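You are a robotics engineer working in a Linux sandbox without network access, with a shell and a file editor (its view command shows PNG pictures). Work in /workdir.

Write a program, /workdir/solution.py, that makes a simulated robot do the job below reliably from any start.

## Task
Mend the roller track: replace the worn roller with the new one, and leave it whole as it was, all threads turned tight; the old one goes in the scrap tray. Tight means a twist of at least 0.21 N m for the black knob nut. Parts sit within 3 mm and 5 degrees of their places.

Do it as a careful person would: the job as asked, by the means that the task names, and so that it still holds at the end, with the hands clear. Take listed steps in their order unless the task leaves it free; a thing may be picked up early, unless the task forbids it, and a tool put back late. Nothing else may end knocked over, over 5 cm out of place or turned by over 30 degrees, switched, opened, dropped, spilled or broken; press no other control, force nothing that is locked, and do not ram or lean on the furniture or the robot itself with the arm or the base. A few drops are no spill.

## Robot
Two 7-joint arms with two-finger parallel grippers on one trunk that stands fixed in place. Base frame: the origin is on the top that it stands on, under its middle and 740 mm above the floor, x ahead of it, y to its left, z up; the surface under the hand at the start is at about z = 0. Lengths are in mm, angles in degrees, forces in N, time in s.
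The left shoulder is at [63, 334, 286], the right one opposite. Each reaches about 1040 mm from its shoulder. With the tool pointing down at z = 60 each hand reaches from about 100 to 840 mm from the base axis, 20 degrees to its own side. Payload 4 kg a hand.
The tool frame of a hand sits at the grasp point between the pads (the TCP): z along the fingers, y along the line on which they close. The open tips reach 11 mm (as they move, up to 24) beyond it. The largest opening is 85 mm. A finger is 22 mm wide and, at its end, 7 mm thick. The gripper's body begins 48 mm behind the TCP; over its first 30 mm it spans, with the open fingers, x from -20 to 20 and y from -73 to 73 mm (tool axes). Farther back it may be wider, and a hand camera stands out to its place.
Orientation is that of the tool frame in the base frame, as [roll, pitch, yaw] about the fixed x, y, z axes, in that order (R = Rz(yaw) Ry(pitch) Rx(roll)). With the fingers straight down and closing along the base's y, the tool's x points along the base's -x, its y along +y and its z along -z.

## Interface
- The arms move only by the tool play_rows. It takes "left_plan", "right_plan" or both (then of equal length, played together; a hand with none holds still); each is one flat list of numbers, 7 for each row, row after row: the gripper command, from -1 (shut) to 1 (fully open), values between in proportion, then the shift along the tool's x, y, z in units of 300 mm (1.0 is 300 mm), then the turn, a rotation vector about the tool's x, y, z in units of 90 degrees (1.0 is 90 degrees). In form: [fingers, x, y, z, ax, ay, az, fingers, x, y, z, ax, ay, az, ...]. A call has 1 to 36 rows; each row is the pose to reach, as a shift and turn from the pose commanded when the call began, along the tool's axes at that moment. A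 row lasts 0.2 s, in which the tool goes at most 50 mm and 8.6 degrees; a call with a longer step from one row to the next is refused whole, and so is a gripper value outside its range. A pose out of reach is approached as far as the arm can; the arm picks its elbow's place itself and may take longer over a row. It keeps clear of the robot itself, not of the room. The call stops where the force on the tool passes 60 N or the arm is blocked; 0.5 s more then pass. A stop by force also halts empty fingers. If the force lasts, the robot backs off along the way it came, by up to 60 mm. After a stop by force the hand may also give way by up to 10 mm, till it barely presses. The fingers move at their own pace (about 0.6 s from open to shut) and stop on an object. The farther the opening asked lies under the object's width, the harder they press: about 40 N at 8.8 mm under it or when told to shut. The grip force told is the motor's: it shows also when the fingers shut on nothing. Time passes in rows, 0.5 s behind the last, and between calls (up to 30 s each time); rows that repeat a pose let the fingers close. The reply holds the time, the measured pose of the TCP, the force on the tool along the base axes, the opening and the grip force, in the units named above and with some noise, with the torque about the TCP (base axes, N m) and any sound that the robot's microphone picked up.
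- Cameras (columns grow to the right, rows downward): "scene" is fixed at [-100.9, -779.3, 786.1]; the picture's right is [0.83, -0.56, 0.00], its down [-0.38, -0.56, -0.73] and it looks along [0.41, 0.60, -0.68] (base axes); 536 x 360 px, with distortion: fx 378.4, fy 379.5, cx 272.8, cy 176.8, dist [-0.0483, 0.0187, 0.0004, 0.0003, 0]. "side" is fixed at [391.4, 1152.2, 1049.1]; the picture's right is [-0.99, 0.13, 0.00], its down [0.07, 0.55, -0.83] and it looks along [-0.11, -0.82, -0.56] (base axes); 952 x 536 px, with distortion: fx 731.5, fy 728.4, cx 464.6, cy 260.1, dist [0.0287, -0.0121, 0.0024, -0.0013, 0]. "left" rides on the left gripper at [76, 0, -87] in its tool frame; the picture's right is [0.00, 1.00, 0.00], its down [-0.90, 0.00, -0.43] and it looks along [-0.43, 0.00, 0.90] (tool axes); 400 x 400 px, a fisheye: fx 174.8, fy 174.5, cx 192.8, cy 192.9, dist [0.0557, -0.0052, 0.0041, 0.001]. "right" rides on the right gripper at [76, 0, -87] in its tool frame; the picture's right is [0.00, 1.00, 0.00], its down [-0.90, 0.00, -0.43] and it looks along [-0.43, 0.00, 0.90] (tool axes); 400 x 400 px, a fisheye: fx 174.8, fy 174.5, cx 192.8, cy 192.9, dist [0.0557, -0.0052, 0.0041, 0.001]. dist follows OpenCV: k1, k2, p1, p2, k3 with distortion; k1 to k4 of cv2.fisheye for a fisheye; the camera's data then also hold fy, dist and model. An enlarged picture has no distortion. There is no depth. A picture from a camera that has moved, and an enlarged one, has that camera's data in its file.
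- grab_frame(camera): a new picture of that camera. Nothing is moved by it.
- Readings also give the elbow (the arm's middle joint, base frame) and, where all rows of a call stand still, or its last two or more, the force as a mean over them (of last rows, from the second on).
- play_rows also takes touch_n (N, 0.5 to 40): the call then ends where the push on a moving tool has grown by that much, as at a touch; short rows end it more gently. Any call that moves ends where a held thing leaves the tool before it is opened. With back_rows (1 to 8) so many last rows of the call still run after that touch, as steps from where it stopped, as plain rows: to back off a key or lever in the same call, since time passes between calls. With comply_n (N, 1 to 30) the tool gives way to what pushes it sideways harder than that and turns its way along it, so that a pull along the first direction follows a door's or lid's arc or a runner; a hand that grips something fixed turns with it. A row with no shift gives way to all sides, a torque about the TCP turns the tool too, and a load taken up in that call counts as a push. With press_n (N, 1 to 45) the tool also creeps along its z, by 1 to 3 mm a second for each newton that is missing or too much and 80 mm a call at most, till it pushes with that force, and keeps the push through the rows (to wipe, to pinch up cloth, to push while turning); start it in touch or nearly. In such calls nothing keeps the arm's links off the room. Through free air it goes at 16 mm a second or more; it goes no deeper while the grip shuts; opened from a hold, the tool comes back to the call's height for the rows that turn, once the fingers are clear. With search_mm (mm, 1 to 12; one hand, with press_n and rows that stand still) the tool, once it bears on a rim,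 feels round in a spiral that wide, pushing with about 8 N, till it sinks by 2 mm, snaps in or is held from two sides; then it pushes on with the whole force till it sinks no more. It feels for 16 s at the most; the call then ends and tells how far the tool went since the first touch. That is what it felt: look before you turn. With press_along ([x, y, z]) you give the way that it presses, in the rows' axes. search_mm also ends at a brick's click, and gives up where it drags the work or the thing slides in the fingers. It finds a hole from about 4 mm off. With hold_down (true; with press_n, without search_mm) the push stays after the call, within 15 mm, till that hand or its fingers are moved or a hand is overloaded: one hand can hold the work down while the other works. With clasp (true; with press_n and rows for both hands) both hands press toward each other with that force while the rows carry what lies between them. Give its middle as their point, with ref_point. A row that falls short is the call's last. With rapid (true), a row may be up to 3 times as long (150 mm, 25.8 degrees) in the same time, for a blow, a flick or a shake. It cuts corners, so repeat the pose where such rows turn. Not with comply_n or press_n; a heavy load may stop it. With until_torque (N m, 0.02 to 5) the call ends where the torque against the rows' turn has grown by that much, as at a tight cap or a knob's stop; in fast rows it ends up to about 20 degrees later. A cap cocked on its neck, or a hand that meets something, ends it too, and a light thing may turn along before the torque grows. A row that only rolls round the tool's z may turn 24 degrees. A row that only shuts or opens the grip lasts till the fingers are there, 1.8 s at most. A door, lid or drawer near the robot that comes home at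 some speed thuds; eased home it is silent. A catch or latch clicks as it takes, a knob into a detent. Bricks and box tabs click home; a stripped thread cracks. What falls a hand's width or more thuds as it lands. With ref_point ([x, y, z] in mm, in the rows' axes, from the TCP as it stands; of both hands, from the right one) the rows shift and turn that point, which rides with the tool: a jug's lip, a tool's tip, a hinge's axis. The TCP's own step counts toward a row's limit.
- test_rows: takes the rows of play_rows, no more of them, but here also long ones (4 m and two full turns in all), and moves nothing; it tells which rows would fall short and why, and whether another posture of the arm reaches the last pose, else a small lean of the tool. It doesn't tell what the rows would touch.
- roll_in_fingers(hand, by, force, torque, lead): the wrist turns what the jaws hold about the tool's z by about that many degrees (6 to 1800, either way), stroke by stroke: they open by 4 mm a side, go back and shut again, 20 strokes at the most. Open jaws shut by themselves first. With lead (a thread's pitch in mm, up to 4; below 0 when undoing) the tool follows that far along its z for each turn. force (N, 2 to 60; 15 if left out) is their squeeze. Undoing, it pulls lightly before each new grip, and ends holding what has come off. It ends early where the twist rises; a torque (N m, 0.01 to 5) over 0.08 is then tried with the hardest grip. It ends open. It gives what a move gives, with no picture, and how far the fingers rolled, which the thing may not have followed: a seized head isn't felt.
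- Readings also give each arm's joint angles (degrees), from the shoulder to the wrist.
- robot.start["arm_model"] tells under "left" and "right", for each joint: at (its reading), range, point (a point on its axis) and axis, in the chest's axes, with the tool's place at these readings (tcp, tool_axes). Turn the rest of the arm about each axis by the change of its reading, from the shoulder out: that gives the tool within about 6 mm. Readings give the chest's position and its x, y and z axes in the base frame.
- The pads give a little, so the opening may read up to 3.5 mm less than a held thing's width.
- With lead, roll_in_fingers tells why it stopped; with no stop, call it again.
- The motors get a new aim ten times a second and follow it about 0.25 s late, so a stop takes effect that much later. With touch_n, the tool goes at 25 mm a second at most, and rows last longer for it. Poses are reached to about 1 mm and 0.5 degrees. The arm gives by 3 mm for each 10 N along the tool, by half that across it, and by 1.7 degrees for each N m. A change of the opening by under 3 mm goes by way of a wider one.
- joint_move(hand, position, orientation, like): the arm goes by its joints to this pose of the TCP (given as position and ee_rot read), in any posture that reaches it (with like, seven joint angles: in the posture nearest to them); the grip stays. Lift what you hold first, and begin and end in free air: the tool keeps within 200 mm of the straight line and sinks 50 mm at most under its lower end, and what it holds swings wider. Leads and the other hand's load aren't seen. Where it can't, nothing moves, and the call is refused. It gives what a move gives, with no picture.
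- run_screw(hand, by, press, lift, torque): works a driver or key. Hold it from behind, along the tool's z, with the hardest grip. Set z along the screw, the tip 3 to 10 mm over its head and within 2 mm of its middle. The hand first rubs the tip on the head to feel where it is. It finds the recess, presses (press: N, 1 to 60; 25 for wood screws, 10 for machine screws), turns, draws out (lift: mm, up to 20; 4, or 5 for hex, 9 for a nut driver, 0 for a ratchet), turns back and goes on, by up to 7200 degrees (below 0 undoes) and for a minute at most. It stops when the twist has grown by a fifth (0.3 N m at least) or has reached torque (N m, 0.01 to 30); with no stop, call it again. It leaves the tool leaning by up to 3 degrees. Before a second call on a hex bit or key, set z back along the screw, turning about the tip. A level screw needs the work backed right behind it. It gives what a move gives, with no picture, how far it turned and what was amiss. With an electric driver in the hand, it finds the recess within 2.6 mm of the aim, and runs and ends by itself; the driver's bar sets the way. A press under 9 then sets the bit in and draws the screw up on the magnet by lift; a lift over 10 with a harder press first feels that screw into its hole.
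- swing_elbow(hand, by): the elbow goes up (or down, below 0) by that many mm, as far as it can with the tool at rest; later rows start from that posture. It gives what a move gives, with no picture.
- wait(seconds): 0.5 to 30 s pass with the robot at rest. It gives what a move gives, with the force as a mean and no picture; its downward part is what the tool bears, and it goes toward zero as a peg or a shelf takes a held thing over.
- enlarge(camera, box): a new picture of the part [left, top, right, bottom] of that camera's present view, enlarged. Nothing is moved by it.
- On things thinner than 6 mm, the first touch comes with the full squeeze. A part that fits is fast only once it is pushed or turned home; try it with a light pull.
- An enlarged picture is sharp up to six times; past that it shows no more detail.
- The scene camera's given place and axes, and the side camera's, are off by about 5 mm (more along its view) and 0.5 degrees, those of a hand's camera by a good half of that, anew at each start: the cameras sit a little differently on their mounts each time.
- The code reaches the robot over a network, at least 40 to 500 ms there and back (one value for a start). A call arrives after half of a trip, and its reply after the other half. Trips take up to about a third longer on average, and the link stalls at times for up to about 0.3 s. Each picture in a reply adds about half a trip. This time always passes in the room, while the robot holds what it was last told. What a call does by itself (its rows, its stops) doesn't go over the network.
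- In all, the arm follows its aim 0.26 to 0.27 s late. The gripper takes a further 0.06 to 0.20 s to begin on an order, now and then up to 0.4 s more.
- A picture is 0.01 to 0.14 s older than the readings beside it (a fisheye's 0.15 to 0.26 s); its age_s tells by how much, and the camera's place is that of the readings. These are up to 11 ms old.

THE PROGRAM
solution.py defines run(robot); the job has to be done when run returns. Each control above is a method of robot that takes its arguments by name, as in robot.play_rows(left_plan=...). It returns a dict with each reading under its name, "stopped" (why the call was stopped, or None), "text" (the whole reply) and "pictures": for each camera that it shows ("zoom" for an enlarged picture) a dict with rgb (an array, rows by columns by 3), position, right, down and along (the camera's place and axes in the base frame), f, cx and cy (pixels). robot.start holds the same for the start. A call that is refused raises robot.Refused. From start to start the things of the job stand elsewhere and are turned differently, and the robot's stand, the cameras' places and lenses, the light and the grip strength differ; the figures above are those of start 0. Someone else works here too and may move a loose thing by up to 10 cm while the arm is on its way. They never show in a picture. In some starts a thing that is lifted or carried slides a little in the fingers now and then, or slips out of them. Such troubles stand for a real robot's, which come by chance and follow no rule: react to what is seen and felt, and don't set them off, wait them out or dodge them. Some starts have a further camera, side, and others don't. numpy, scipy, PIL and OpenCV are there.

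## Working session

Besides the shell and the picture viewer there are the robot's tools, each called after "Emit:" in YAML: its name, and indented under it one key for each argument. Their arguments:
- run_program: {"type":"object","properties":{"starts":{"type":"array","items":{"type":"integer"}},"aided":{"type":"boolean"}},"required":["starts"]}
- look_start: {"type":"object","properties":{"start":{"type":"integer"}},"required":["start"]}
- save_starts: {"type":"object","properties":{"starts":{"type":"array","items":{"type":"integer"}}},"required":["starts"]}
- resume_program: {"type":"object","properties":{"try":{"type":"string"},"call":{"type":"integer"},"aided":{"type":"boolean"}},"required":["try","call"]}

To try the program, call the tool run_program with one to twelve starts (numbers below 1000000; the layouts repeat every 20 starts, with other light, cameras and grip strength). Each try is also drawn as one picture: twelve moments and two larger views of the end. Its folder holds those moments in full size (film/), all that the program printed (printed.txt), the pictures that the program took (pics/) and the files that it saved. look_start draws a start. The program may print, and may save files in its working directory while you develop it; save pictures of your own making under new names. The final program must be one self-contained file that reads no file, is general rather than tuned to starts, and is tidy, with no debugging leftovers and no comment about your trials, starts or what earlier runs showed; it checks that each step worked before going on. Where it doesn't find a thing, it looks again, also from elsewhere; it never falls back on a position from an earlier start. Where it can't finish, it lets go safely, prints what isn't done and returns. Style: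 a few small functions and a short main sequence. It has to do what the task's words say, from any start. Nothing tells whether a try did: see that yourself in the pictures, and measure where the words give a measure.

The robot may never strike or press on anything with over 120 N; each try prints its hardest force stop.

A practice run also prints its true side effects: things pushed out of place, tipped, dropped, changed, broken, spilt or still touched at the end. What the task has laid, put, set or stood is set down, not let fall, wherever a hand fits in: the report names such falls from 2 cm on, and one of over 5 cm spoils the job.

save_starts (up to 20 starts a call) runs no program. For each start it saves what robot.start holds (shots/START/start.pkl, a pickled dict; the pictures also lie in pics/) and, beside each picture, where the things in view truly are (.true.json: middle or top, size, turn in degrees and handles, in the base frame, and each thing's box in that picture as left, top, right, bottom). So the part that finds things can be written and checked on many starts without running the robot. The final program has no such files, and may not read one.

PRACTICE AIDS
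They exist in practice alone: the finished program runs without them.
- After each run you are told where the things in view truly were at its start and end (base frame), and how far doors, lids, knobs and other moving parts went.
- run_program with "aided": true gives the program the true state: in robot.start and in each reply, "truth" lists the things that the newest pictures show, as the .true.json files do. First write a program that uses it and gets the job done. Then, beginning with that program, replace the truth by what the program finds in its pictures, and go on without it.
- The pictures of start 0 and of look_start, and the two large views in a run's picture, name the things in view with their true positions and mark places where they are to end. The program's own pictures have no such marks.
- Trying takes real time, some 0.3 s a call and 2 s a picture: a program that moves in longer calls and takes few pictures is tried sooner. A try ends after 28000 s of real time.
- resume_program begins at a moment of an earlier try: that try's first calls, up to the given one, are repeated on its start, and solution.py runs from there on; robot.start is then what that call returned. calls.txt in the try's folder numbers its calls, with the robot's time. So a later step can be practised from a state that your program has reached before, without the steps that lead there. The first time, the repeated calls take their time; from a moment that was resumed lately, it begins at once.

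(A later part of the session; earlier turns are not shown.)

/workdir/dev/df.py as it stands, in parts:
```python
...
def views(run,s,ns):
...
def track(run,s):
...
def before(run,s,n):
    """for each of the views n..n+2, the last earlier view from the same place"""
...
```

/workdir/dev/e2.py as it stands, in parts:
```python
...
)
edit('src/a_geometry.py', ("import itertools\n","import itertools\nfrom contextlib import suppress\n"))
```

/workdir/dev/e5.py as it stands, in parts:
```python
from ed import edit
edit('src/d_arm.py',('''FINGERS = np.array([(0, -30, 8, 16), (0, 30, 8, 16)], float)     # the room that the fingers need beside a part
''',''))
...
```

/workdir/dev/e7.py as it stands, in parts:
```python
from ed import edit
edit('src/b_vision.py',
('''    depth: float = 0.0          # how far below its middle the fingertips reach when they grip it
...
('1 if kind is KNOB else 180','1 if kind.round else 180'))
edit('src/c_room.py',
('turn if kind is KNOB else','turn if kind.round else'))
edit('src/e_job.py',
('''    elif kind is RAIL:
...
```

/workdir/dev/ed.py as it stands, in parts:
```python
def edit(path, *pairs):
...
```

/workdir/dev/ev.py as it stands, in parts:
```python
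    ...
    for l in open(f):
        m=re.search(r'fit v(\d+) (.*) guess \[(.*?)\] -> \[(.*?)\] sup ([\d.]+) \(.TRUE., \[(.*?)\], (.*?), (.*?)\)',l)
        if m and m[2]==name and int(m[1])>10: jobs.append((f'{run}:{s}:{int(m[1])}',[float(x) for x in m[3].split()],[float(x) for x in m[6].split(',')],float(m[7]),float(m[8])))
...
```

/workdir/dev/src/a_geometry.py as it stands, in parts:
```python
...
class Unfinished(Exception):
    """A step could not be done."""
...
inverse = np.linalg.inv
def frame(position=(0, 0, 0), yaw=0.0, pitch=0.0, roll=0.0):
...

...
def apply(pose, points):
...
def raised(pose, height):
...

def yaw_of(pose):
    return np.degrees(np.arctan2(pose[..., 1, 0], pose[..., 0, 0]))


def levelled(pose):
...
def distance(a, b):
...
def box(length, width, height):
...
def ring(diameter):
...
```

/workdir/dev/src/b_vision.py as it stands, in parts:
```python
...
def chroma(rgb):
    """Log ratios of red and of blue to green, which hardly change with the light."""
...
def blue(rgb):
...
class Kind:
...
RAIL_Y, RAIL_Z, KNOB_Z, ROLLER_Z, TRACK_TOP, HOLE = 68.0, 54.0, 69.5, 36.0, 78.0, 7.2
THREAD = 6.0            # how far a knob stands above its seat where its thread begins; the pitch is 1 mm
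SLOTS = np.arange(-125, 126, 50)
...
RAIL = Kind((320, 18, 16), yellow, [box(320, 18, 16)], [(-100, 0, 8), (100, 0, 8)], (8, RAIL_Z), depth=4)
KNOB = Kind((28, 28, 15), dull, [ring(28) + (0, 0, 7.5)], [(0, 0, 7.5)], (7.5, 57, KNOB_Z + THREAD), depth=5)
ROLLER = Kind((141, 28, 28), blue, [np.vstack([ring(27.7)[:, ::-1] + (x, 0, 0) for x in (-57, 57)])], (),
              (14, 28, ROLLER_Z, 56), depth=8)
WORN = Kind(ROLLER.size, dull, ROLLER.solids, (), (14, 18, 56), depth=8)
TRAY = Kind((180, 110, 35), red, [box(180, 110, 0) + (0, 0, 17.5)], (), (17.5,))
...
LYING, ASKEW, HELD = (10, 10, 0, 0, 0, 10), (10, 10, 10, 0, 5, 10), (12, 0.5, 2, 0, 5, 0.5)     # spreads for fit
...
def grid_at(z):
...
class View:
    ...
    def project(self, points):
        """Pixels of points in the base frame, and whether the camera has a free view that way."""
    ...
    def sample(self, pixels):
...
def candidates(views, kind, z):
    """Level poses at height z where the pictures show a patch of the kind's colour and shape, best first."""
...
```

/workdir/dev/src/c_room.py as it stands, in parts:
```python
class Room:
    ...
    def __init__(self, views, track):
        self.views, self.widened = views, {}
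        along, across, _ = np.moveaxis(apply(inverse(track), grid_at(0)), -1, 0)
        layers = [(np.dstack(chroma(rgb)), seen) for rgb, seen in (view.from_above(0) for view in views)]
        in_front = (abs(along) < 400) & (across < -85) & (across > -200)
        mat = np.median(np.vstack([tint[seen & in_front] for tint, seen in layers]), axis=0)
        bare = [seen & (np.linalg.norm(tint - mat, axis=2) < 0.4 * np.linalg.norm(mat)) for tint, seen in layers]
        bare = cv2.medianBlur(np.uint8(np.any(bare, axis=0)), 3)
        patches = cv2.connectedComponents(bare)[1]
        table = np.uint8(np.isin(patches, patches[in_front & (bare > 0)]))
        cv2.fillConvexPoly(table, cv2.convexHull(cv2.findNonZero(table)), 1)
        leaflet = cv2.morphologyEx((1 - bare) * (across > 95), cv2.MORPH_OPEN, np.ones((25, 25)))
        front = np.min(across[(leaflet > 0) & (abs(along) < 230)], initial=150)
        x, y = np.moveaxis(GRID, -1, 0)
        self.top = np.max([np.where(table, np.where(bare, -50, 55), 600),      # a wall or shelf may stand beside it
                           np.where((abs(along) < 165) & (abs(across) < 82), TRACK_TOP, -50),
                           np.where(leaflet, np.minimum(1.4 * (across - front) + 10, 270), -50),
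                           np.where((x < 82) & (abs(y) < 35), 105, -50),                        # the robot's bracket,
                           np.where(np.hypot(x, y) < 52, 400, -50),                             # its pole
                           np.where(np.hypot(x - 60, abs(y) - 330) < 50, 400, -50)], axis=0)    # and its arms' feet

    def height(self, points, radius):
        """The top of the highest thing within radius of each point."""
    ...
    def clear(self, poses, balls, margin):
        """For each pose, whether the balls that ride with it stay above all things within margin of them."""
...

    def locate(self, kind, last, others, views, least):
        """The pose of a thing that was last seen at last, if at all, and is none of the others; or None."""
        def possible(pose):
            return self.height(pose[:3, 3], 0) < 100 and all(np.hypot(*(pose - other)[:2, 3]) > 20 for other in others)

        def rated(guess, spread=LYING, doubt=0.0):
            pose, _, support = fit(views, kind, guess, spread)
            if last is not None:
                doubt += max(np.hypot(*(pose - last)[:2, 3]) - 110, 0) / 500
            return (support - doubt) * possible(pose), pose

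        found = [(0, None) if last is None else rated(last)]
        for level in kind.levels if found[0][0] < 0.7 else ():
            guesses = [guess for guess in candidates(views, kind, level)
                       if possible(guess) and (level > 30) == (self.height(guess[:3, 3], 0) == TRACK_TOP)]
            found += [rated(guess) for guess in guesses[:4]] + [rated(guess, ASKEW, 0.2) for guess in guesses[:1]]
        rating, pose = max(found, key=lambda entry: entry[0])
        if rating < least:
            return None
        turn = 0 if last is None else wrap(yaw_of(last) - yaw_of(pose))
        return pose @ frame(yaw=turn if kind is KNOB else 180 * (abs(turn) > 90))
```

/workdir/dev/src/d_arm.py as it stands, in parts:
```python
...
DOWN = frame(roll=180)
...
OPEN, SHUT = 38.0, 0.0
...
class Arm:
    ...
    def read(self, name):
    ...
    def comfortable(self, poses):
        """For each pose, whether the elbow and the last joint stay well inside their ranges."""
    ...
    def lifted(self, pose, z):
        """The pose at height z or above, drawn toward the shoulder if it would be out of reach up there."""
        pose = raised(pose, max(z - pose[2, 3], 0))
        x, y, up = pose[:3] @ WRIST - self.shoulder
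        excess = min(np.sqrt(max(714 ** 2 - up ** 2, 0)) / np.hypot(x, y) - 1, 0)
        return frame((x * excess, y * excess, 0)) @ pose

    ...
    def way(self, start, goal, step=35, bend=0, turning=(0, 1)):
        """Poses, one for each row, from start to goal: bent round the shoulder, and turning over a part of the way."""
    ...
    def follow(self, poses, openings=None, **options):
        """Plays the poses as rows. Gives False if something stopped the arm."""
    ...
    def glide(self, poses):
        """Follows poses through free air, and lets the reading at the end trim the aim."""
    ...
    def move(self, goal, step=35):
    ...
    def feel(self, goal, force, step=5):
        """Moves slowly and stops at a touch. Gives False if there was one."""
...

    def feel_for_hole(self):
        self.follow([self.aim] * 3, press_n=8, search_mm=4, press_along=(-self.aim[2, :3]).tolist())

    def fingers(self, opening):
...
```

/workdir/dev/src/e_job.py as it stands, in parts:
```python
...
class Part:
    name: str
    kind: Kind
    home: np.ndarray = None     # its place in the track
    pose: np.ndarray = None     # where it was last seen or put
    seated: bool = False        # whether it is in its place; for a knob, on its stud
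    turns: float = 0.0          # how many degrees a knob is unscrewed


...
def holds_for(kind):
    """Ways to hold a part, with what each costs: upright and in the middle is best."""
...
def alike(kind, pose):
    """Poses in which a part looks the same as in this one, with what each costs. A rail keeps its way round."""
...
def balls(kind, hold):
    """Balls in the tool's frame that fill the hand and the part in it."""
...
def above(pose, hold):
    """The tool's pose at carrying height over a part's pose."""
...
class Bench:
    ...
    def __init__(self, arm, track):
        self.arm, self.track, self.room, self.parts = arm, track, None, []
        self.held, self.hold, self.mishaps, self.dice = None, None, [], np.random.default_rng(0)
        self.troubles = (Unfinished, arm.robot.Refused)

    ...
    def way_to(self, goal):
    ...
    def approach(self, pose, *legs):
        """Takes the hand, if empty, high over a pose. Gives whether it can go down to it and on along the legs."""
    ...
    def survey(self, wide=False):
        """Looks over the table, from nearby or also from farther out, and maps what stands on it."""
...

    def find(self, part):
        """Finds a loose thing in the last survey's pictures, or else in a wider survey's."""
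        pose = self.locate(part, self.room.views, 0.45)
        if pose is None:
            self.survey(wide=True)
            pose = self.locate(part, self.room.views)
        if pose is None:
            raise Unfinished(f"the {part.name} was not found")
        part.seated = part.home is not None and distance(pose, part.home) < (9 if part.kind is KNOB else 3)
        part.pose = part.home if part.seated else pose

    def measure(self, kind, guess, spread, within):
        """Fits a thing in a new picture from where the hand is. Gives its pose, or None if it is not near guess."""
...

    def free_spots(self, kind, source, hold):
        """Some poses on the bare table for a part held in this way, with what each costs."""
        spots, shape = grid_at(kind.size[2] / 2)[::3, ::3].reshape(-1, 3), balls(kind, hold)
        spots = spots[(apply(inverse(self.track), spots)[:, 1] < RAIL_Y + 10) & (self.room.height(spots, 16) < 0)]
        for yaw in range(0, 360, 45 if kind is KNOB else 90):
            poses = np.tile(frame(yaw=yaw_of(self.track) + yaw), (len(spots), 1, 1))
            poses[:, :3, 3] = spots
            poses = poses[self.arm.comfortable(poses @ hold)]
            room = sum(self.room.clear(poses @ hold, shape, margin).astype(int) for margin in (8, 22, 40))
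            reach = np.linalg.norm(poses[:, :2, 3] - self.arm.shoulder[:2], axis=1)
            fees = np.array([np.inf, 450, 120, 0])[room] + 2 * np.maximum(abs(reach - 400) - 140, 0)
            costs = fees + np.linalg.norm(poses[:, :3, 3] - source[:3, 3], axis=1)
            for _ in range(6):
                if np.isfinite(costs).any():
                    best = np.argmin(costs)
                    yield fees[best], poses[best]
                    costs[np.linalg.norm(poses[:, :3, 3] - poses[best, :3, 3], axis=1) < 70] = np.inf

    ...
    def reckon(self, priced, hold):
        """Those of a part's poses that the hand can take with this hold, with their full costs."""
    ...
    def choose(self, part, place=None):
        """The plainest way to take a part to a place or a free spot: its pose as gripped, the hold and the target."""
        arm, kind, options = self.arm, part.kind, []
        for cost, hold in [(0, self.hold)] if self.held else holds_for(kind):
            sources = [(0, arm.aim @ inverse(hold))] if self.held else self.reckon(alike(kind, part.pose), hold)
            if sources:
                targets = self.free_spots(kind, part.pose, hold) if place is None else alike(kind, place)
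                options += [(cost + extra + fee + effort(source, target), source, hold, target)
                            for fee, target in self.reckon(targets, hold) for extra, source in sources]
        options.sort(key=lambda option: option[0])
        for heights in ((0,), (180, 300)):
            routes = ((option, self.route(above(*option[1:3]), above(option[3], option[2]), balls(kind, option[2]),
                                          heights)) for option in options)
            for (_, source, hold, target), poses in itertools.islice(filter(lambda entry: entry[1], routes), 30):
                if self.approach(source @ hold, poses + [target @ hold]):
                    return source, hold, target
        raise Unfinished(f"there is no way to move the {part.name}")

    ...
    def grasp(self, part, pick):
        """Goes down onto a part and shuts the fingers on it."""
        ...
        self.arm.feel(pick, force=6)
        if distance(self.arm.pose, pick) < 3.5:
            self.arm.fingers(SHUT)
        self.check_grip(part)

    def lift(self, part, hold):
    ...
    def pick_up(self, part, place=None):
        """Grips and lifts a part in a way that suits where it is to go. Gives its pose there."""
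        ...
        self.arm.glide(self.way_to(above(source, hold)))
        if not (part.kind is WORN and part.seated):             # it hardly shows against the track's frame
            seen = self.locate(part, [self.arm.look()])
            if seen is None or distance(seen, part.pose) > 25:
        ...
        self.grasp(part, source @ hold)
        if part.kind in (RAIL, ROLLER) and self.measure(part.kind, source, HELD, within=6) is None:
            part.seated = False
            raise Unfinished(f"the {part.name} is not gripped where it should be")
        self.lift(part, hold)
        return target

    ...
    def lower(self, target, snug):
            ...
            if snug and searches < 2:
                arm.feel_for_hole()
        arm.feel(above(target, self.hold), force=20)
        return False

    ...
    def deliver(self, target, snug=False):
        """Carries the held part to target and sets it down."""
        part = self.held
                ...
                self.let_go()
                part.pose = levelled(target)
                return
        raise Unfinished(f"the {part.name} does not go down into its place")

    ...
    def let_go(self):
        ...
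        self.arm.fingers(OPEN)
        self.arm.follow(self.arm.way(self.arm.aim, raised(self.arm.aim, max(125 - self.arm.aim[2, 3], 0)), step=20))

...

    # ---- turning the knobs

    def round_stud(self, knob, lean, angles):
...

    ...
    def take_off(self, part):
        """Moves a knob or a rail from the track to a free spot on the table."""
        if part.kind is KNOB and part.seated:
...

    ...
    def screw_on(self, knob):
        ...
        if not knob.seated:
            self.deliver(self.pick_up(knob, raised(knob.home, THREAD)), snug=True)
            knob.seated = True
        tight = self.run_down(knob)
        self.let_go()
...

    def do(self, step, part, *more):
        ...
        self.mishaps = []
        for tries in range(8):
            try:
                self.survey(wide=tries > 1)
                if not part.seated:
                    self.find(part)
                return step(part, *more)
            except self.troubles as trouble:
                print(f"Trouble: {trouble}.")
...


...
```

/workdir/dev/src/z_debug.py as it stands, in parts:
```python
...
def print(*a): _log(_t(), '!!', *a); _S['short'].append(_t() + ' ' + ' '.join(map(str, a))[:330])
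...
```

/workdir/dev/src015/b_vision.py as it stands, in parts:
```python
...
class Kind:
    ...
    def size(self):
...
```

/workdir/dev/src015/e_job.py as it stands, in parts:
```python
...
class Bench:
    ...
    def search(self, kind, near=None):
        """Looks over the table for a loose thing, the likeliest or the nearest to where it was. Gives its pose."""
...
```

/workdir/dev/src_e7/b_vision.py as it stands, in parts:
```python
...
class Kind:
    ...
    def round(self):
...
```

View /workdir/dev/m.png

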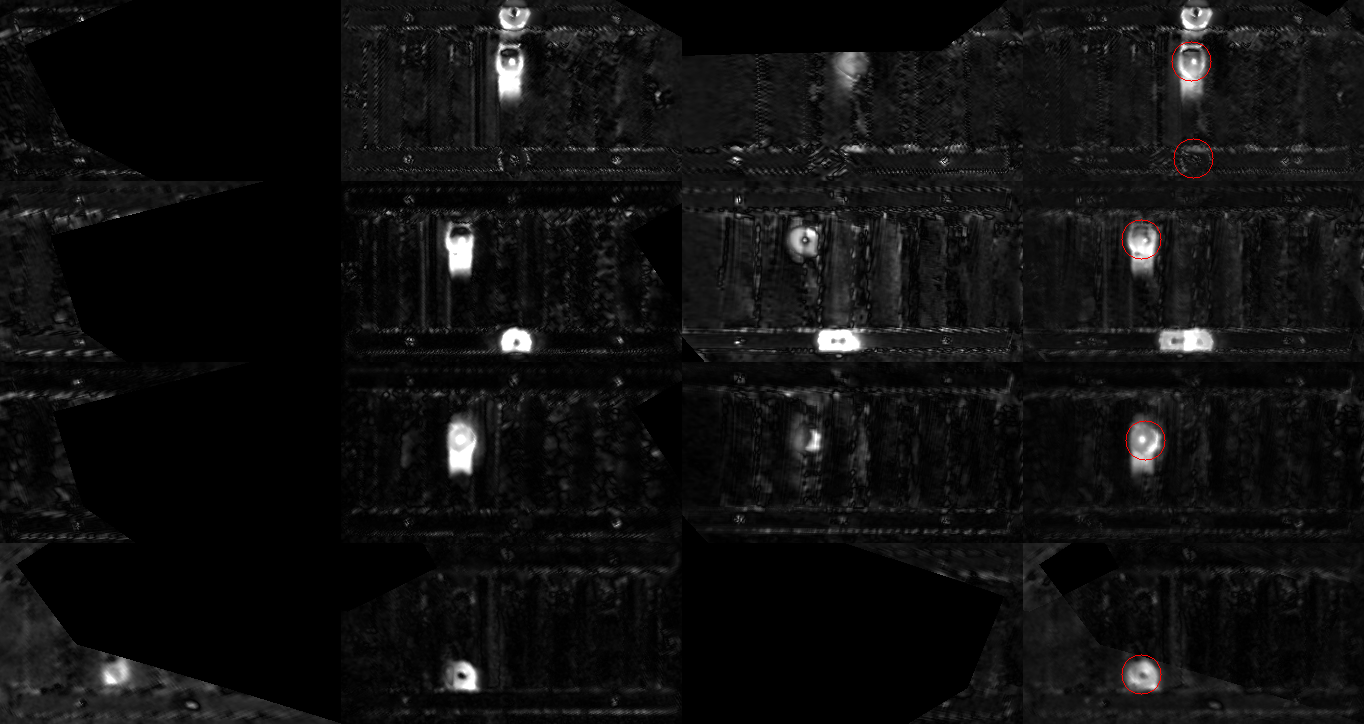

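```bash
cd /workdir/runs; awk '$1>=655 && $1<715' 030_start403/log.txt | grep -v ' twist \|take_posture.*True\|until_torque' | cut -c1-230; echo; awk '$1>=905 && $1<937' 030_start404/log.txt | grep -v ' twist \|take_posture.*True\|until_torque' | cut -c1-230;  echo; awk '$1>=378 && $1<430' 030_start409/log.txt | grep -v ' twist \|take_posture.*True\|until_torque' | cut -c1-230; echo; python3 - <<'EOF'
import glob,re
import numpy as np
out=[]
for f in sorted(glob.glob('02[01]_start*/log.txt')+glob.glob('030_start*/log.txt')):
    L=open(f).read().split('\n'); on=False
    for i,l in enumerate(L):
        if '> screw_on' in l: on=True
        if on and ' lower ' in l:
            j=i-1
            while 'touch_n' not in L[j]: j-=1
            m=re.search(r'lag \[([^\]]*)\]',L[j]); out.append((float(m.group(1).split()[2]),i-j-1,f[:12],l.split()[0],'stopped' in L[j]))
            on=False
for o in sorted(out): print(o)
EOF
```

```text
 664.6   fit v068 black knob nut guess [358.7 229.2  -2.5 112.4   0.    0. ] -> [358.6 229.1  -2.5 112.4   0.    0. ] sup 0.57 ('TRUE', [358.0, 230.0, 8.0], 127.0, 180) 
 664.6   locate black knob nut 16 fits -> [358.6 229.1  -2.5 112.4   0.    0. ] ('TRUE', [358.0, 230.0, 8.0], 127.0, 180)
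 664.6 > screw_on far knob 
 673.5   choose far knob pick [358.6 229.1  16.   52.4   0.   -0. ] place [308.2 -60.5  94.   59.8   0.   -0. ] target [308.2 -60.5  75.5  59.8   0.    0. ]
 676.1   fit v069 black knob nut guess [358.6 229.1  -2.5 112.4   0.    0. ] -> [356.2 228.2  -2.5 112.4   0.    0. ] sup 0.83 ('TRUE', [358.0, 230.0, 8.0], 127.0, 180) 
 676.1   locate black knob nut 1 fits -> [356.2 228.2  -2.5 112.4   0.    0. ] ('TRUE', [358.0, 230.0, 8.0], 127.0, 180)
 682.4    f 21 ['touch_n'] [355.6 227.7  22.9  52.4   0.    0. ] lag [ 0.6  0.5 -6.9] F [-0.3, -0.8, 0.3] Tz -0.01 gap 37.8 0.5 J [66 60  8 62 -8 59 -5] stopped in row 21 (right hand): the force on the tool changed by as much as w
 682.4 !! Trouble: the far knob is not in the fingers.
 682.4 > recover  
 685.0 > survey  {'wide': False}
 695.4   fit v072 black knob nut guess [356.2 228.2  -2.5 112.4   0.    0. ] -> [359.2 229.5  -2.5 112.4   0.    0. ] sup 0.72 ('TRUE', [358.0, 230.0, 8.0], 127.0, 180) 
 695.4   locate black knob nut 1 fits -> [359.2 229.5  -2.5 112.4   0.    0. ] ('TRUE', [358.0, 230.0, 8.0], 127.0, 180)
 695.4 > screw_on far knob 
 700.8   choose far knob pick [359.2 229.5  16.   -7.6   0.   -0. ] place [308.2 -60.5  94.   -0.2   0.   -0. ] target [308.2 -60.5  75.5  -0.2   0.    0. ]
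 703.5   fit v073 black knob nut guess [359.2 229.5  -2.5 112.4   0.    0. ] -> [355.3 230.3  -2.5 112.4   0.    0. ] sup 0.89 ('TRUE', [358.0, 230.0, 8.0], 127.0, 180) 
 703.5   locate black knob nut 1 fits -> [355.3 230.3  -2.5 112.4   0.    0. ] ('TRUE', [358.0, 230.0, 8.0], 127.0, 180)
 709.7    f 21 ['touch_n'] [355.4 230.6  22.9  -7.5   0.   -0.1] lag [-0.1 -0.3 -6.9] F [-0.7, -1.2, 1.9] Tz 0.03 gap 37.8 0.0 J [ 66  60   9  61  -9  59 -64] stopped in row 21 (right hand): the force on the tool changed by as muc
 709.7 !! Trouble: the far knob is not in the fingers.
 709.7 > recover  
 712.3 > survey  {'wide': True}

 906.0    f 19 ['touch_n'] [124.4  57.9  26.1  44.8   0.    0.1] lag [ 0.3  0.3 -0.1] F [0.4, 0.5, 0.5] Tz 0.02 gap 37.9 0.1 J [ 79  38  -2 117   2  26 -38]  
 911.4    f 19 ['touch_n'] [125.5  58.4 118.8  45.3   0.    0.1] lag [-0.8 -0.2 -0.3] F [0.2, 0.2, 0.3] Tz 0.01 gap 27.6 43.4 J [ 78  26  -3 112   2  42 -37]  
 915.2   fit v076 black knob nut guess [ 308.3 -261.2  100.    29.9    0.    -0.3] -> [ 308.1 -261.9  100.8   29.9    0.    -0.3] sup 0.33 ('TRUE', [307.0, -262.0, 100.0], -142.0, 179) 
 919.0    f 10 ['touch_n'] [ 308.4 -259.8   89.    29.9    0.     0.2] lag [-0.1 -0.7 -0. ] F [0.2, 1.2, 0.2] Tz -0.03 gap 27.6 42.4 J [ 23  18   9 138  -7  24  23]  
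 919.0   lower  True
 934.7    f 7 ['touch_n'] [ 308.4 -260.6   94.3  155.6   -0.1   -0.2] lag [-0.1  0.1 -0.3] F [-0.1, -0.5, 0.0] Tz 0.02 gap 38.6 0.0 J [ 14  17  -1 138   0  25 140]  
 935.8 !! Trouble: the far knob is not in the fingers.
 935.8 > recover  

 378.3    f 5 ['touch_n'] [ 307.8 -409.5  118.7  122.1    0.3    0. ] lag [ 0.3  0.  -0.2] F [0.4, -0.2, 0.6] Tz 0.0 gap 26.9 47.7 J [-74  50 -90 134  59  64  69]  
 378.3   choose far knob pick [ 308.1 -409.5  118.5  122.2    0.    -0. ] place [ 316. -104.   26.   90.    0.   -0.] target [ 316.  -104.     7.5   90.     0.     0. ]
 378.3 ## DROP far knob row 0 at [ 308.1 -409.5  100.   122.2    0.    -0. ]
 382.0 ## LANDED [([307.0, -371.0, 70.0], 17.0, 180), ([292.0, -174.0, 8.0], -67.0, 0)]
 382.0 !! Trouble: dropped.
 382.0 > recover  
 384.5 > survey  {'wide': False}
 401.3   fit v016 black knob nut guess [ 307.9 -409.6  100.1  122.1    0.     0. ] -> [ 288.7 -416.8  100.1  122.1    0.     0. ] sup 0.15 ('TRUE', [307.0, -371.0, 70.0], 17.0, 180) 
 401.3   locate black knob nut 16 fits -> [ 307.5 -369.5   57.   122.1    0.     0. ] ('TRUE', [307.0, -371.0, 70.0], 17.0, 180)
 401.3 > take_off far knob 
 414.9   choose far knob pick [ 307.5 -369.5   75.5   62.1    0.    -0. ] place [304. -92.  26.  45.   0.  -0.] target [304.  -92.    7.5  45.    0.    0. ]
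 417.8   fit v017 black knob nut guess [ 307.5 -369.5   57.   122.1    0.     0. ] -> [ 309.3 -372.7   57.   122.1    0.     0. ] sup 0.31 ('TRUE', [307.0, -371.0, 70.0], 17.0, 180) 
 417.8   locate black knob nut 16 fits -> [ 312.2 -363.4   75.5  122.1    0.     0. ] ('TRUE', [307.0, -371.0, 70.0], 17.0, 180)
 424.7    f 5 ['touch_n'] [ 312.3 -363.2   93.8   62.1    0.2   -0. ] lag [-0.1 -0.2  0.2] F [0.6, 0.8, 0.3] Tz 0.0 gap 37.9 0.0 J [ -9  17  -2 138   2  25  68]  
 426.0 !! Trouble: the far knob is not in the fingers.
 426.0 > recover  
 428.6 > survey  {'wide': True}

(-13.3, 1, '021_start134', '960.5', True)
(-13.1, 1, '020_start4/l', '770.3', True)
(-12.7, 1, '021_start120', '892.6', True)
(-12.5, 1, '020_start14/', '893.0', True)
(-12.5, 1, '021_start109', '911.5', True)
(-12.3, 1, '021_start112', '769.1', True)
(-11.9, 1, '021_start122', '659.0', True)
(-11.8, 1, '020_start13/', '714.5', True)
(-11.8, 1, '020_start7/l', '938.1', True)
(-11.7, 1, '021_start124', '959.5', True)
(-11.7, 1, '021_start134', '780.8', True)
(-11.7, 1, '030_start414', '1209.2', True)
(-11.2, 1, '021_start118', '665.7', True)
(-10.9, 1, '020_start7/l', '745.6', True)
(-6.1, 0, '021_start110', '724.1', True)
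(-5.4, 0, '020_start4/l', '946.1', True)
(-5.3, 0, '020_start1/l', '796.5', True)
(-5.2, 0, '030_start407', '717.2', True)
(-5.1, 0, '021_start118', '837.7', True)
(-5.0, 0, '020_start6/l', '805.6', True)
(-5.0, 0, '021_start111', '755.0', True)
(-4.9, 0, '020_start5/l', '886.6', True)
(-4.9, 0, '030_start407', '892.5', True)
(-4.7, 0, '021_start124', '766.1', True)
(-4.6, 0, '021_start115', '791.5', True)
(-4.5, 0, '020_start14/', '711.3', True)
(-4.5, 0, '021_start122', '823.6', True)
(-4.4, 0, '020_start5/l', '713.7', True)
(-4.3, 0, '021_start120', '712.1', True)
(-4.3, 0, '021_start123', '612.3', True)
(-4.2, 0, '021_start109', '732.4', True)
(-4.2, 0, '021_start117', '886.3', True)
(-4.1, 0, '030_start414', '1430.9', True)
(-4.0, 0, '020_start13/', '885.3', True)
(-4.0, 0, '021_start110', '915.1', True)
(-4.0, 0, '021_start112', '948.0', True)
(-3.9, 0, '021_start115', '621.8', True)
(-3.9, 0, '021_start123', '789.2', True)
(-3.8, 0, '021_start117', '717.5', True)
(-3.7, 0, '020_start1/l', '979.2', True)
(-3.7, 0, '020_start6/l', '629.4', True)
(-3.7, 0, '020_start8/l', '927.4', True)
(-3.5, 0, '020_start8/l', '752.3', True)
(-3.0, 0, '021_start111', '939.3', True)
(-0.9, 0, '030_start403', '1026.7', True)
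(-0.8, 0, '030_start409', '1510.0', False)
(-0.7, 0, '030_start409', '1936.1', False)
(-0.6, 0, '030_start403', '1129.7', False)
(-0.0, 0, '030_start404', '919.0', False)
(0.4, 0, '030_start403', '856.5', False)
```

```bash
cd /workdir/dev; cat > df2.py <<'EOF'
from df import *
import re,glob
def change(new,earlier,points):
    total=count=0
    for old in earlier:
        now=min(new,key=lambda v:distance(v.pose,old.pose))
        (a,seen),(b,_)=old.project(points),now.project(points)
        total=total+(abs(np.log((old.sample(a)+10)/(now.sample(b)+10))).mean(-1)*seen).sum(1); count=count+seen.sum(1)
    return total/np.maximum(count,1)
for f in sorted(glob.glob('/workdir/runs/030_start*/log.txt')):
    s=int(f.split('start')[1][:3]); L=open(f).read().split('\n')
    for i,l in enumerate(L):
        if '## DROP' in l and 'rail' not in l:
            n=next(int(re.search(r'fit v(\d+)',x).group(1)) for x in L[i:] if ' fit v' in x)-2
            try: old=before(30,s,n)
            except StopIteration: print('no ref',s,l[:40]); continue
            T=track(30,s); new,_=views(30,s,range(n,n+3)); old,_=views(30,s,old)
            knob='knob' in l
            poses=np.array([T@frame((x,y,(43 if knob else 55)-54),90) for x in SLOTS[1:]-25 for y in (range(-45,46,3) if knob else (0,))])
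            out=[]
            for pts in ([np.vstack([ring(d) for d in (10,18,25)])+(0,0,6), ring(24)+(0,0,6)] if knob else [np.linspace((-45,0,13),(45,0,13),30), np.linspace((-45,0,0),(45,0,0),30)]):
                c=change(new,old,np.array([apply(p,pts) for p in poses])); k=c.argmax(); out.append('%.2f %s'%(c[k],poses[k][:2,3].round()))
            print(s,l[15:26],out,L[i+1][17:60])
EOF
python3 df2.py
```

```text
400 near knob r ['0.46 [ 272. -210.]', '0.42 [ 272. -210.]'] [([261.0, -208.0, 41.0], -159.0, 27), ([358
401 worn roller ['0.07 [ 290. -310.]', '0.06 [ 290. -310.]'] [([291.0, -335.0, 36.0], -90.0, 90)]
402 far knob ro ['0.51 [266.  40.]', '0.45 [266.  40.]'] [([258.0, 42.0, 41.0], -22.0, 28), ([136.0,
403 near knob r ['0.15 [ 204. -160.]', '0.13 [ 213. -160.]']  [268.2 208.2 117.9 179.9   0.   -0.1] lag 
403 far knob ro ['0.09 [195. -60.]', '0.12 [285. -60.]']  [296.3 110.2 118.2 112.4   0.1   0.1] lag 
403 new roller  ['0.51 [ 240. -160.]', '0.59 [ 240. -160.]'] [([241.0, -141.0, 44.0], 138.0, 96), ([240.
403 far knob ro ['0.11 [195. -10.]', '0.10 [195.  40.]'] [342.  144.6 118.3 105.4   0.   -0. ] lag [
404 far knob ro ['0.13 [ 201. -310.]', '0.18 [ 210. -160.]']  [172.1  75.5 119.3 135.   -0.1  -0.1] lag 
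404 new roller  ['0.11 [ 240. -360.]', '0.10 [ 240. -160.]'] [([291.0, -25.0, 14.0], -80.0, 90), ([240.0
405 near knob r ['0.20 [ 263. -310.]', '0.21 [ 257. -310.]'] [([196.0, -109.0, 8.0], 47.0, 0), ([358.0, 
405 far knob ro ['0.08 [ 335. -410.]', '0.08 [ 335. -410.]'] [([358.0, -310.0, 76.0], -11.0, 0), ([196.0
405 new roller  ['0.45 [ 290. -260.]', '0.42 [ 290. -260.]'] [([290.0, -234.0, 36.0], -90.0, 90), ([300.
406 far knob ro ['0.44 [287.  40.]', '0.42 [287.  40.]'] [([278.0, 38.0, 42.0], -80.0, 25), ([137.0,
407 far knob ro ['0.09 [ 285. -160.]', '0.11 [ 285. -210.]'] [([296.0, -19.0, 8.0], 59.0, 0), ([184.0, 1
409 far knob ro ['0.09 [ 285. -410.]', '0.10 [ 285. -410.]'] [([307.0, -371.0, 70.0], 17.0, 180), ([292.
409 new roller  ['0.07 [ 240. -360.]', '0.08 [ 240. -510.]'] [([269.0, -246.0, 40.0], -154.0, 119), ([24
413 far knob ro ['0.09 [ 204. -360.]', '0.09 [ 195. -510.]']  [ 306.1 -244.5  118.6  104.5    0.3   -0.1
413 new roller  ['0.18 [ 240. -460.]', '0.18 [ 240. -460.]'] [([253.0, -229.0, 34.0], 109.0, 112), ([240
413 far knob ro ['0.42 [ 282. -360.]', '0.40 [ 282. -360.]'] [([281.0, -358.0, 43.0], 52.0, 23), ([268.0
414 far knob ro ['0.14 [ 213. -310.]', '0.18 [ 285. -260.]'] [([301.0, -284.0, 70.0], -18.0, 0), ([159.0
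414 new roller  ['0.44 [ 240. -410.]', '0.60 [ 240. -410.]'] [([239.0, -402.0, 47.0], -86.0, 81), ([240.
414 near knob r ['0.13 [ 243. -410.]', '0.12 [ 198. -210.]'] [([159.0, 12.0, 8.0], 61.0, 0), ([308.0, -3
419 far knob ro ['0.09 [ 257. -460.]', '0.09 [ 260. -460.]'] [([232.0, -140.0, 8.0], 38.0, 0), ([185.0, 
```

```bash
cd /workdir/dev; cat > df3.py <<'EOF'
from df import *
def change(new,earlier,points,mode):
    total=count=0
    for old in earlier:
        now=min(new,key=lambda v:distance(v.pose,old.pose))
        (a,seen),(b,_)=old.project(points),now.project(points)
        A,B=old.sample(a),now.sample(b)
        if mode=='chroma': d=np.linalg.norm(np.subtract(chroma(A),chroma(B)),axis=0)
        elif mode=='blue': d=abs(blue(A)-blue(B))
        elif mode=='rgb': d=np.linalg.norm(A-B,axis=-1)/100
        else: d=np.minimum(abs(np.log((A+10)/(B+10))).mean(-1),float(mode))
        total=total+(d*seen).sum(1); count=count+seen.sum(1)
    return total/np.maximum(count,1)
import re,glob
for f in sorted(glob.glob('/workdir/runs/030_start*/log.txt')):
    s=int(f.split('start')[1][:3]); L=open(f).read().split('\n')
    for i,l in enumerate(L):
        if '## DROP' in l and 'rail' not in l:
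            n=next(int(re.search(r'fit v(\d+)',x).group(1)) for x in L[i:] if ' fit v' in x)-2
            old=before(30,s,n)
            T=track(30,s); new,_=views(30,s,range(n,n+3)); old,_=views(30,s,old)
            knob='knob' in l
            poses=np.array([T@frame((x,y,(43 if knob else 55)-54),90) for x in SLOTS[1:]-25 for y in (range(-45,46,2) if knob else (0,))])
            out=[]
            for mode in ('chroma','blue','0.25'):
              for pts in ([np.vstack([ring(d) for d in (10,18,25)])+(0,0,6), ring(24)+(0,0,6)] if knob else [np.linspace((-45,0,13),(45,0,13),30)]):
                c=change(new,old,np.array([apply(p,pts) for p in poses]),mode); k=c.argmax(); out.append('%.2f %4d'%(c[k],poses[k][0,3].round()))
            print(s,l[15:26],out,next(x for x in L[i:] if 'LANDED' in x)[18:50])
EOF
python3 df3.py
```

```text
400 near knob r ['0.37  263', '0.30  263', '0.47  261', '0.47  261', '0.24  269', '0.24  257'] ([261.0, -208.0, 41.0], -159.0, 
401 worn roller ['0.04  290', '0.00  290', '0.07  290'] ([291.0, -335.0, 36.0], -90.0, 9
402 far knob ro ['0.34  259', '0.35  259', '0.50  261', '0.50  259', '0.23  263', '0.23  257'] ([258.0, 42.0, 41.0], -22.0, 28)
403 near knob r ['0.15  199', '0.14  203', '0.22  211', '0.21  211', '0.15  205', '0.13  211'] ([285.0, 249.0, 8.0], 9.0, 180),
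403 far knob ro ['0.15  205', '0.13  195', '0.20  211', '0.18  213', '0.09  195', '0.10  285'] ([358.0, 230.0, 8.0], 127.0, 180
403 new roller  ['0.50  240', '0.48  240', '0.25  240'] ([241.0, -141.0, 44.0], 138.0, 9
403 far knob ro ['0.17  197', '0.17  195', '0.13  197', '0.13  213', '0.11  195', '0.10  195'] ([342.0, 132.0, 8.0], 138.0, 180
404 far knob ro ['0.12  195', '0.19  195', '0.19  197', '0.28  245', '0.12  201', '0.16  209'] ([123.0, 58.0, 8.0], -127.0, 180
404 new roller  ['0.06  240', '0.01  240', '0.11  240'] ([291.0, -25.0, 14.0], -80.0, 90
405 near knob r ['0.08  257', '0.08  257', '0.18  257', '0.16  259', '0.19  261', '0.19  257'] ([196.0, -109.0, 8.0], 47.0, 0),
405 far knob ro ['0.06  335', '0.06  335', '0.12  251', '0.12  331', '0.08  335', '0.08  335'] ([358.0, -310.0, 76.0], -11.0, 0
405 new roller  ['0.46  290', '0.91  290', '0.23  290'] ([290.0, -234.0, 36.0], -90.0, 9
406 far knob ro ['0.17  281', '0.14  285', '0.26  281', '0.25  285', '0.22  279', '0.21  275'] ([278.0, 38.0, 42.0], -80.0, 25)
407 far knob ro ['0.07  285', '0.10  285', '0.08  195', '0.11  283', '0.09  285', '0.10  285'] ([296.0, -19.0, 8.0], 59.0, 0), 
409 far knob ro ['0.06  205', '0.08  285', '0.10  209', '0.08  283', '0.08  285', '0.10  283'] ([307.0, -371.0, 70.0], 17.0, 18
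409 new roller  ['0.05  240', '0.00  240', '0.07  240'] ([269.0, -246.0, 40.0], -154.0, 
413 far knob ro ['0.09  205', '0.09  213', '0.12  209', '0.09  217', '0.09  209', '0.09  215'] ([268.0, -175.0, 8.0], -68.0, 0)
413 new roller  ['0.04  240', '0.07  240', '0.18  240'] ([253.0, -229.0, 34.0], 109.0, 1
413 far knob ro ['0.19  283', '0.18  285', '0.25  279', '0.25  283', '0.24  281', '0.24  281'] ([281.0, -358.0, 43.0], 52.0, 23
414 far knob ro ['0.05  285', '0.09  285', '0.09  207', '0.09  215', '0.14  213', '0.16  285'] ([301.0, -284.0, 70.0], -18.0, 0
414 new roller  ['0.34  240', '0.22  240', '0.25  240'] ([239.0, -402.0, 47.0], -86.0, 8
414 near knob r ['0.06  195', '0.06  203', '0.09  203', '0.11  271', '0.13  241', '0.12  207'] ([159.0, 12.0, 8.0], 61.0, 0), (
419 far knob ro ['0.07  319', '0.08  335', '0.09  321', '0.12  319', '0.09  257', '0.10  259'] ([232.0, -140.0, 8.0], 38.0, 0),
```

```bash
cd /workdir/runs; python3 - <<'EOF'
import glob,re,pickle
import numpy as np
out=[]
for f in sorted(glob.glob('02[012]_start*/log.txt')+glob.glob('030_start*/log.txt')):
    g=[]
    for l in open(f):
        m=re.search(r"touch_n.* gap (\d+\.\d) (\d+\.\d)",l)
        if m and 10<float(m.group(1))<22 and float(m.group(2))>20: g.append(float(m.group(1)))
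    if g: print(f[:12],len(g),min(g),np.median(g),max(g))
EOF
```

```text
020_start1/l 8 17.9 18.05 18.1
020_start13/ 8 17.9 17.9 18.3
020_start14/ 8 17.8 18.049999999999997 18.3
020_start4/l 8 17.9 17.9 18.1
020_start5/l 8 17.9 18.15 18.2
020_start6/l 8 17.6 17.950000000000003 18.3
020_start7/l 8 17.9 18.05 18.2
020_start8/l 8 17.5 17.95 18.1
021_start109 8 18.0 18.1 18.2
021_start110 8 17.9 18.0 18.2
021_start111 8 18.0 18.1 18.2
021_start112 8 17.9 18.0 18.1
021_start115 8 17.9 18.05 18.3
021_start117 8 17.9 18.05 18.2
021_start118 8 17.8 17.95 18.2
021_start120 8 17.8 17.95 18.0
021_start122 8 18.0 18.05 18.4
021_start123 8 17.9 18.0 18.2
021_start124 8 17.7 18.1 18.2
021_start134 8 17.7 17.9 18.0
022_start200 1 17.9 17.9 17.9
022_start202 11 15.7 15.9 18.1
022_start203 4 18.1 18.25 18.4
022_start207 4 17.7 17.799999999999997 17.9
022_start209 8 17.8 17.85 18.2
022_start214 10 17.8 17.9 18.1
030_start401 4 17.8 17.85 17.9
030_start403 9 17.7 18.1 18.2
030_start404 8 17.7 18.0 18.1
030_start405 3 17.9 17.9 18.3
030_start406 10 17.8 18.1 18.3
030_start407 8 17.8 18.15 18.2
030_start409 9 17.7 18.1 18.1
030_start413 9 17.9 18.0 18.4
030_start414 8 17.7 17.9 18.0
```

```bash
cd /workdir/dev; cat > e8.py <<'EOF'
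from ed import edit
edit('src/b_vision.py',
("[(0, 0, 7.5)], (7.5, 57, KNOB_Z + THREAD), depth=5)", "[(0, 0, 7.5)], (7.5, KNOB_Z + THREAD / 2), depth=5)"),
("WORN = Kind(ROLLER.size, dull, ROLLER.solids, (), (14, 18, 56), depth=8)", "WORN = Kind(ROLLER.size, dull, ROLLER.solids, (), (14, 18), depth=8)"),
)
edit('src/c_room.py',
("self.views, self.widened = views, {}", "self.views, self.track, self.widened = views, track, {}"),
('''    def locate(self, kind, last, others, views, least):
        """The pose of a thing that was last seen at last, if at all, and is none of the others; or None."""
        def possible(pose):
            return self.height(pose[:3, 3], 0) < 100 and all(np.hypot(*(pose - other)[:2, 3]) > 20 for other in others)
''', '''    def change(self, earlier, points):
        """For each row of points, how much its look differs from that in earlier pictures from the same places."""
        total, count = 0, 1e-6
        for old in earlier:
            new = min(self.views, key=lambda view: distance(view.pose, old.pose))
            (pixels, seen), (pixels_now, _) = old.project(points), new.project(points)
            change = abs(np.log((new.sample(pixels_now) + 10) / (old.sample(pixels) + 10))).mean(axis=2)
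            total, count = total + (np.minimum(change, 0.3) * seen).sum(axis=1), count + seen.sum(axis=1)
        return total / count

    def locate(self, kind, last, others, views, least):
        """The pose of a thing that was last seen at last, if at all, and is none of the others; or None."""
        def possible(pose):
            hidden = kind.colour is dull and (abs(apply(inverse(self.track), pose[:3, 3])[:2]) < (160, 56)).all()
            taken = any(np.hypot(*(pose - other)[:2, 3]) < 20 for other in others)
            return self.height(pose[:3, 3], 0) < 100 and not hidden and not taken
'''),
('''            guesses = [guess for guess in candidates(views, kind, level)
                       if possible(guess) and (level > 30) == (self.height(guess[:3, 3], 0) == TRACK_TOP)]
''', '''            guesses = [guess for guess in filter(possible, candidates(views, kind, level))
                       if kind is RAIL or (level > 30) == (self.height(guess[:3, 3], 0) == TRACK_TOP)]
'''),
('''        return pose @ frame(yaw=turn if kind is KNOB else 180 * (abs(turn) > 90))''',
 '''        return at_least(pose, kind.levels[0]) @ frame(yaw=turn if kind is KNOB else 180 * (abs(turn) > 90))'''),
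)
edit('src/a_geometry.py',
('''def yaw_of(pose):''', '''def at_least(pose, z):
    return raised(pose, max(z - pose[2, 3], 0))


def yaw_of(pose):'''))
edit('src/d_arm.py',
("        pose = raised(pose, max(z - pose[2, 3], 0))\n", "        pose = at_least(pose, z)\n"),
('''    def feel_for_hole(self):
        self.follow([self.aim] * 3, press_n=8, search_mm=4, press_along=(-self.aim[2, :3]).tolist())
''', '''    def press(self, poses, force, **options):
        """Plays the poses while pushing straight down."""
        self.follow(poses, press_n=force, press_along=(-self.aim[2, :3]).tolist(), **options)
'''))
edit('src/e_job.py',
("    turns: float = 0.0 ", "    wedged: bool = False        # whether it has fallen between two rollers\n    turns: float = 0.0 "),
('''        self.arm, self.track, self.room, self.parts = arm, track, None, []
''', '''        self.arm, self.track, self.room, self.earlier, self.parts = arm, track, None, [], []
'''),
('''    def find(self, part):
        """Finds a loose thing in the last survey's pictures, or else in a wider survey's."""
        pose = self.locate(part, self.room.views, 0.45)
        if pose is None:
            self.survey(wide=True)
            pose = self.locate(part, self.room.views)
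        if pose is None:
''', '''    def search_gaps(self, kind):
        """The pose of a knob or roller that has fallen between two rollers, where it shows only as a change."""
        z, across, top = (43, range(-44, 45, 2), ring(24) + (0, 0, 6)) if kind is KNOB else (55, [0], box(70, 0, 26))
        poses = [self.track @ frame((x, y, z - RAIL_Z), 90) for x in SLOTS[1:] - 25 for y in across]
        changes = self.room.change(self.earlier, np.array([apply(pose, top) for pose in poses]))
        return poses[np.argmax(changes)] if np.max(changes) > 0.2 else None

    def find(self, part):
        """Finds a loose thing in the last survey's pictures, or else in a wider survey's."""
        pose, part.wedged = self.locate(part, self.room.views, 0.45), False
        if pose is None and part.kind in (KNOB, ROLLER):
            pose = self.search_gaps(part.kind)
            part.wedged = pose is not None
        if pose is None:
            self.survey(wide=True)
            pose = self.locate(part, self.room.views)
        if pose is None and part.kind is WORN:          # it does not show in its slot, so the fingers feel for it
            pose = part.home
        if pose is None:
'''),
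('''    def free_spots(self, kind, source, hold):
        """Some poses on the bare table for a part held in this way, with what each costs."""
        spots, shape = grid_at(kind.size[2] / 2)[::3, ::3].reshape(-1, 3), balls(kind, hold)
''', '''    def free_spots(self, kind, source, *holds):
        """Some poses on the bare table for a part held in each of these ways, with what each costs."""
        spots = grid_at(kind.size[2] / 2)[::3, ::3].reshape(-1, 3)
'''),
('''            poses = poses[self.arm.comfortable(poses @ hold)]
            room = sum(self.room.clear(poses @ hold, shape, margin).astype(int) for margin in (8, 22, 40))
            reach = np.linalg.norm(poses[:, :2, 3] - self.arm.shoulder[:2], axis=1)
            fees = np.array([np.inf, 450, 120, 0])[room] + 2 * np.maximum(abs(reach - 400) - 140, 0)
''', '''            poses = poses[np.all([self.arm.comfortable(poses @ hold) for hold in holds], axis=0)]
            room = np.all([[self.room.clear(poses @ hold, balls(kind, hold), margin) for margin in (8, 22, 40)]
                           for hold in holds], axis=0).sum(axis=0)
            reach = np.linalg.norm(poses[:, :2, 3] - self.arm.shoulder[:2], axis=1)
            fees = np.array([np.inf, 450, 120, 0])[room] + 2 * np.maximum(abs(reach - 400) - 140, 0)
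'''),
('''        for cost, hold in [(0, self.hold)] if self.held else holds_for(kind):
            sources = [(0, arm.aim @ inverse(hold))] if self.held else self.reckon(alike(kind, part.pose), hold)
''', '''        poses = alike(kind, part.pose)[3::6] if kind is KNOB and part.wedged else alike(kind, part.pose)
        for cost, hold in [(0, self.hold)] if self.held else holds_for(kind):
            sources = [(0, arm.aim @ inverse(hold))] if self.held else self.reckon(poses, hold)
'''),
("        if distance(self.arm.pose, pick) < 3.5:\n", "        if distance(self.arm.pose, pick) < (7 if part.wedged else 3.5):\n"),
('''        if not (part.kind is WORN and part.seated):             # it hardly shows against the track's frame
''', '''        by_sight = not (part.wedged or part.seated and part.kind.colour is dull)
        if by_sight:
'''),
('''        if part.kind in (RAIL, ROLLER) and self.measure(part.kind, source, HELD, within=6) is None:
            part.seated = False
            raise Unfinished(f"the {part.name} is not gripped where it should be")
        self.lift(part, hold)
''', '''        if part.kind is RAIL and self.arm.read("finger_gap") < 17:
            self.roll_over()
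            raise Unfinished(f"the {part.name} lay on its side")
        if by_sight and part.kind in (RAIL, ROLLER) and self.measure(part.kind, source, HELD, within=6) is None:
            part.seated = False
            raise Unfinished(f"the {part.name} is not gripped where it should be")
        self.lift(part, inverse(source) @ self.arm.aim)
'''),
("                arm.feel_for_hole()\n", "                arm.press([arm.aim] * 3, 8, search_mm=4)\n"),
('''        """Carries the held part to target and sets it down."""''', '''        """Carries the held part to target and sets it down. Gives how far below the target it came to rest."""'''),
('''                part.pose = levelled(target)
                return
''', '''                sunk, part.pose = (target - part.pose)[2, 3], levelled(target)
                return sunk
'''),
("raised(self.arm.aim, max(125 - self.arm.aim[2, 3], 0))", "at_least(self.arm.aim, 125)"),
('''    # ---- turning the knobs
''', '''    # ---- righting what has fallen

    def roll_over(self):
        """Rolls the gripped rail from its side onto its face, by dragging the shut fingertips over its upper edge."""
        arm, edge = self.arm, self.arm.aim @ frame((0, 10, 0))
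        arm.fingers(OPEN)
        arm.move(raised(arm.aim, 30))
        arm.fingers(SHUT)
        arm.move(raised(edge, 30))
        arm.feel(edge, force=2, step=3)
        arm.press(arm.way(arm.aim, arm.aim @ frame((0, 25, 0)), step=1), 3)

    def turn_over(self, knob):
        """Takes a knob that is upside down to a roomy spot, tips it onto its rim and from there onto its hub."""
        holds = [frame(pitch=lean) @ frame((aside, 0, 21)) @ DOWN for aside in (-4, 4) for lean in (45, -45)]
        spots = sorted(self.free_spots(KNOB, knob.pose, *holds), key=lambda entry: entry[0])
        spot = next((spot for _, spot in spots[:20]
                     if self.approach(spot @ holds[0], self.arm.way(spot @ holds[0], spot @ holds[1]))), None)
        if spot is None:
            raise Unfinished(f"there is no room to turn the {knob.name} over")
        self.deliver(self.pick_up(knob, spot))
        self.approach(spot @ holds[0])
        for source, first, last, target in ((spot, *holds[:2], raised(spot, 6)), (raised(spot, 6), *holds[2:], spot)):
            self.arm.glide(self.way_to(above(source, first)))
            self.grasp(knob, source @ first)
            self.lift(knob, last)
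            self.deliver(target)

    # ---- turning the knobs
'''),
('''        """Moves a knob or a rail from the track to a free spot on the table."""''', '''        """Moves a part from the track to a free spot on the table."""'''),
('''            self.deliver(self.pick_up(knob, raised(knob.home, THREAD)), snug=True)
            knob.seated = True
''', '''            sunk = self.deliver(self.pick_up(knob, raised(knob.home, THREAD)), snug=True)
            knob.seated = True
            if sunk > 3.3:                  # upside down, it slides over the thread
                knob.pose = knob.home
                self.turn_over(knob)
                raise Unfinished(f"the {knob.name} was upside down")
'''),
('''        for tries in range(8):
            try:
                self.survey(wide=tries > 1)
                if not part.seated:
                    self.find(part)
                return step(part, *more)
''', '''        for tries in range(10):
            try:
                self.survey(wide=tries > 1)
                self.earlier = self.earlier if tries else self.room.views
                if not part.seated:
                    self.find(part)
                if part.wedged or part.kind is KNOB and not part.seated and part.pose[2, 3] > 12:
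                    self.take_off(part)
                else:
                    return step(part, *more)
'''),
)
EOF
python3 e8.py; grep -n "def lift" -A9 src/e_job.py; ./build.sh debug;  awk 'length>120' src/[a-e]_*.py
```

```text
230:    def lift(self, part, hold):
231-        start = self.arm.aim
232-        if not (self.arm.feel(above(start @ inverse(hold), hold), force=20) and self.arm.holds(part.kind)):
233-            if self.arm.holds(part.kind):
234-                self.arm.feel(start, force=20)
235-            raise Unfinished(f"the {part.name} did not come up")
236-        self.held, self.hold, part.seated = part, hold, False
237-
238-    def pick_up(self, part, place=None):
239-        """Grips and lifts a part in a way that suits where it is to go. Gives its pose there."""
1129 ../../solution.py
```

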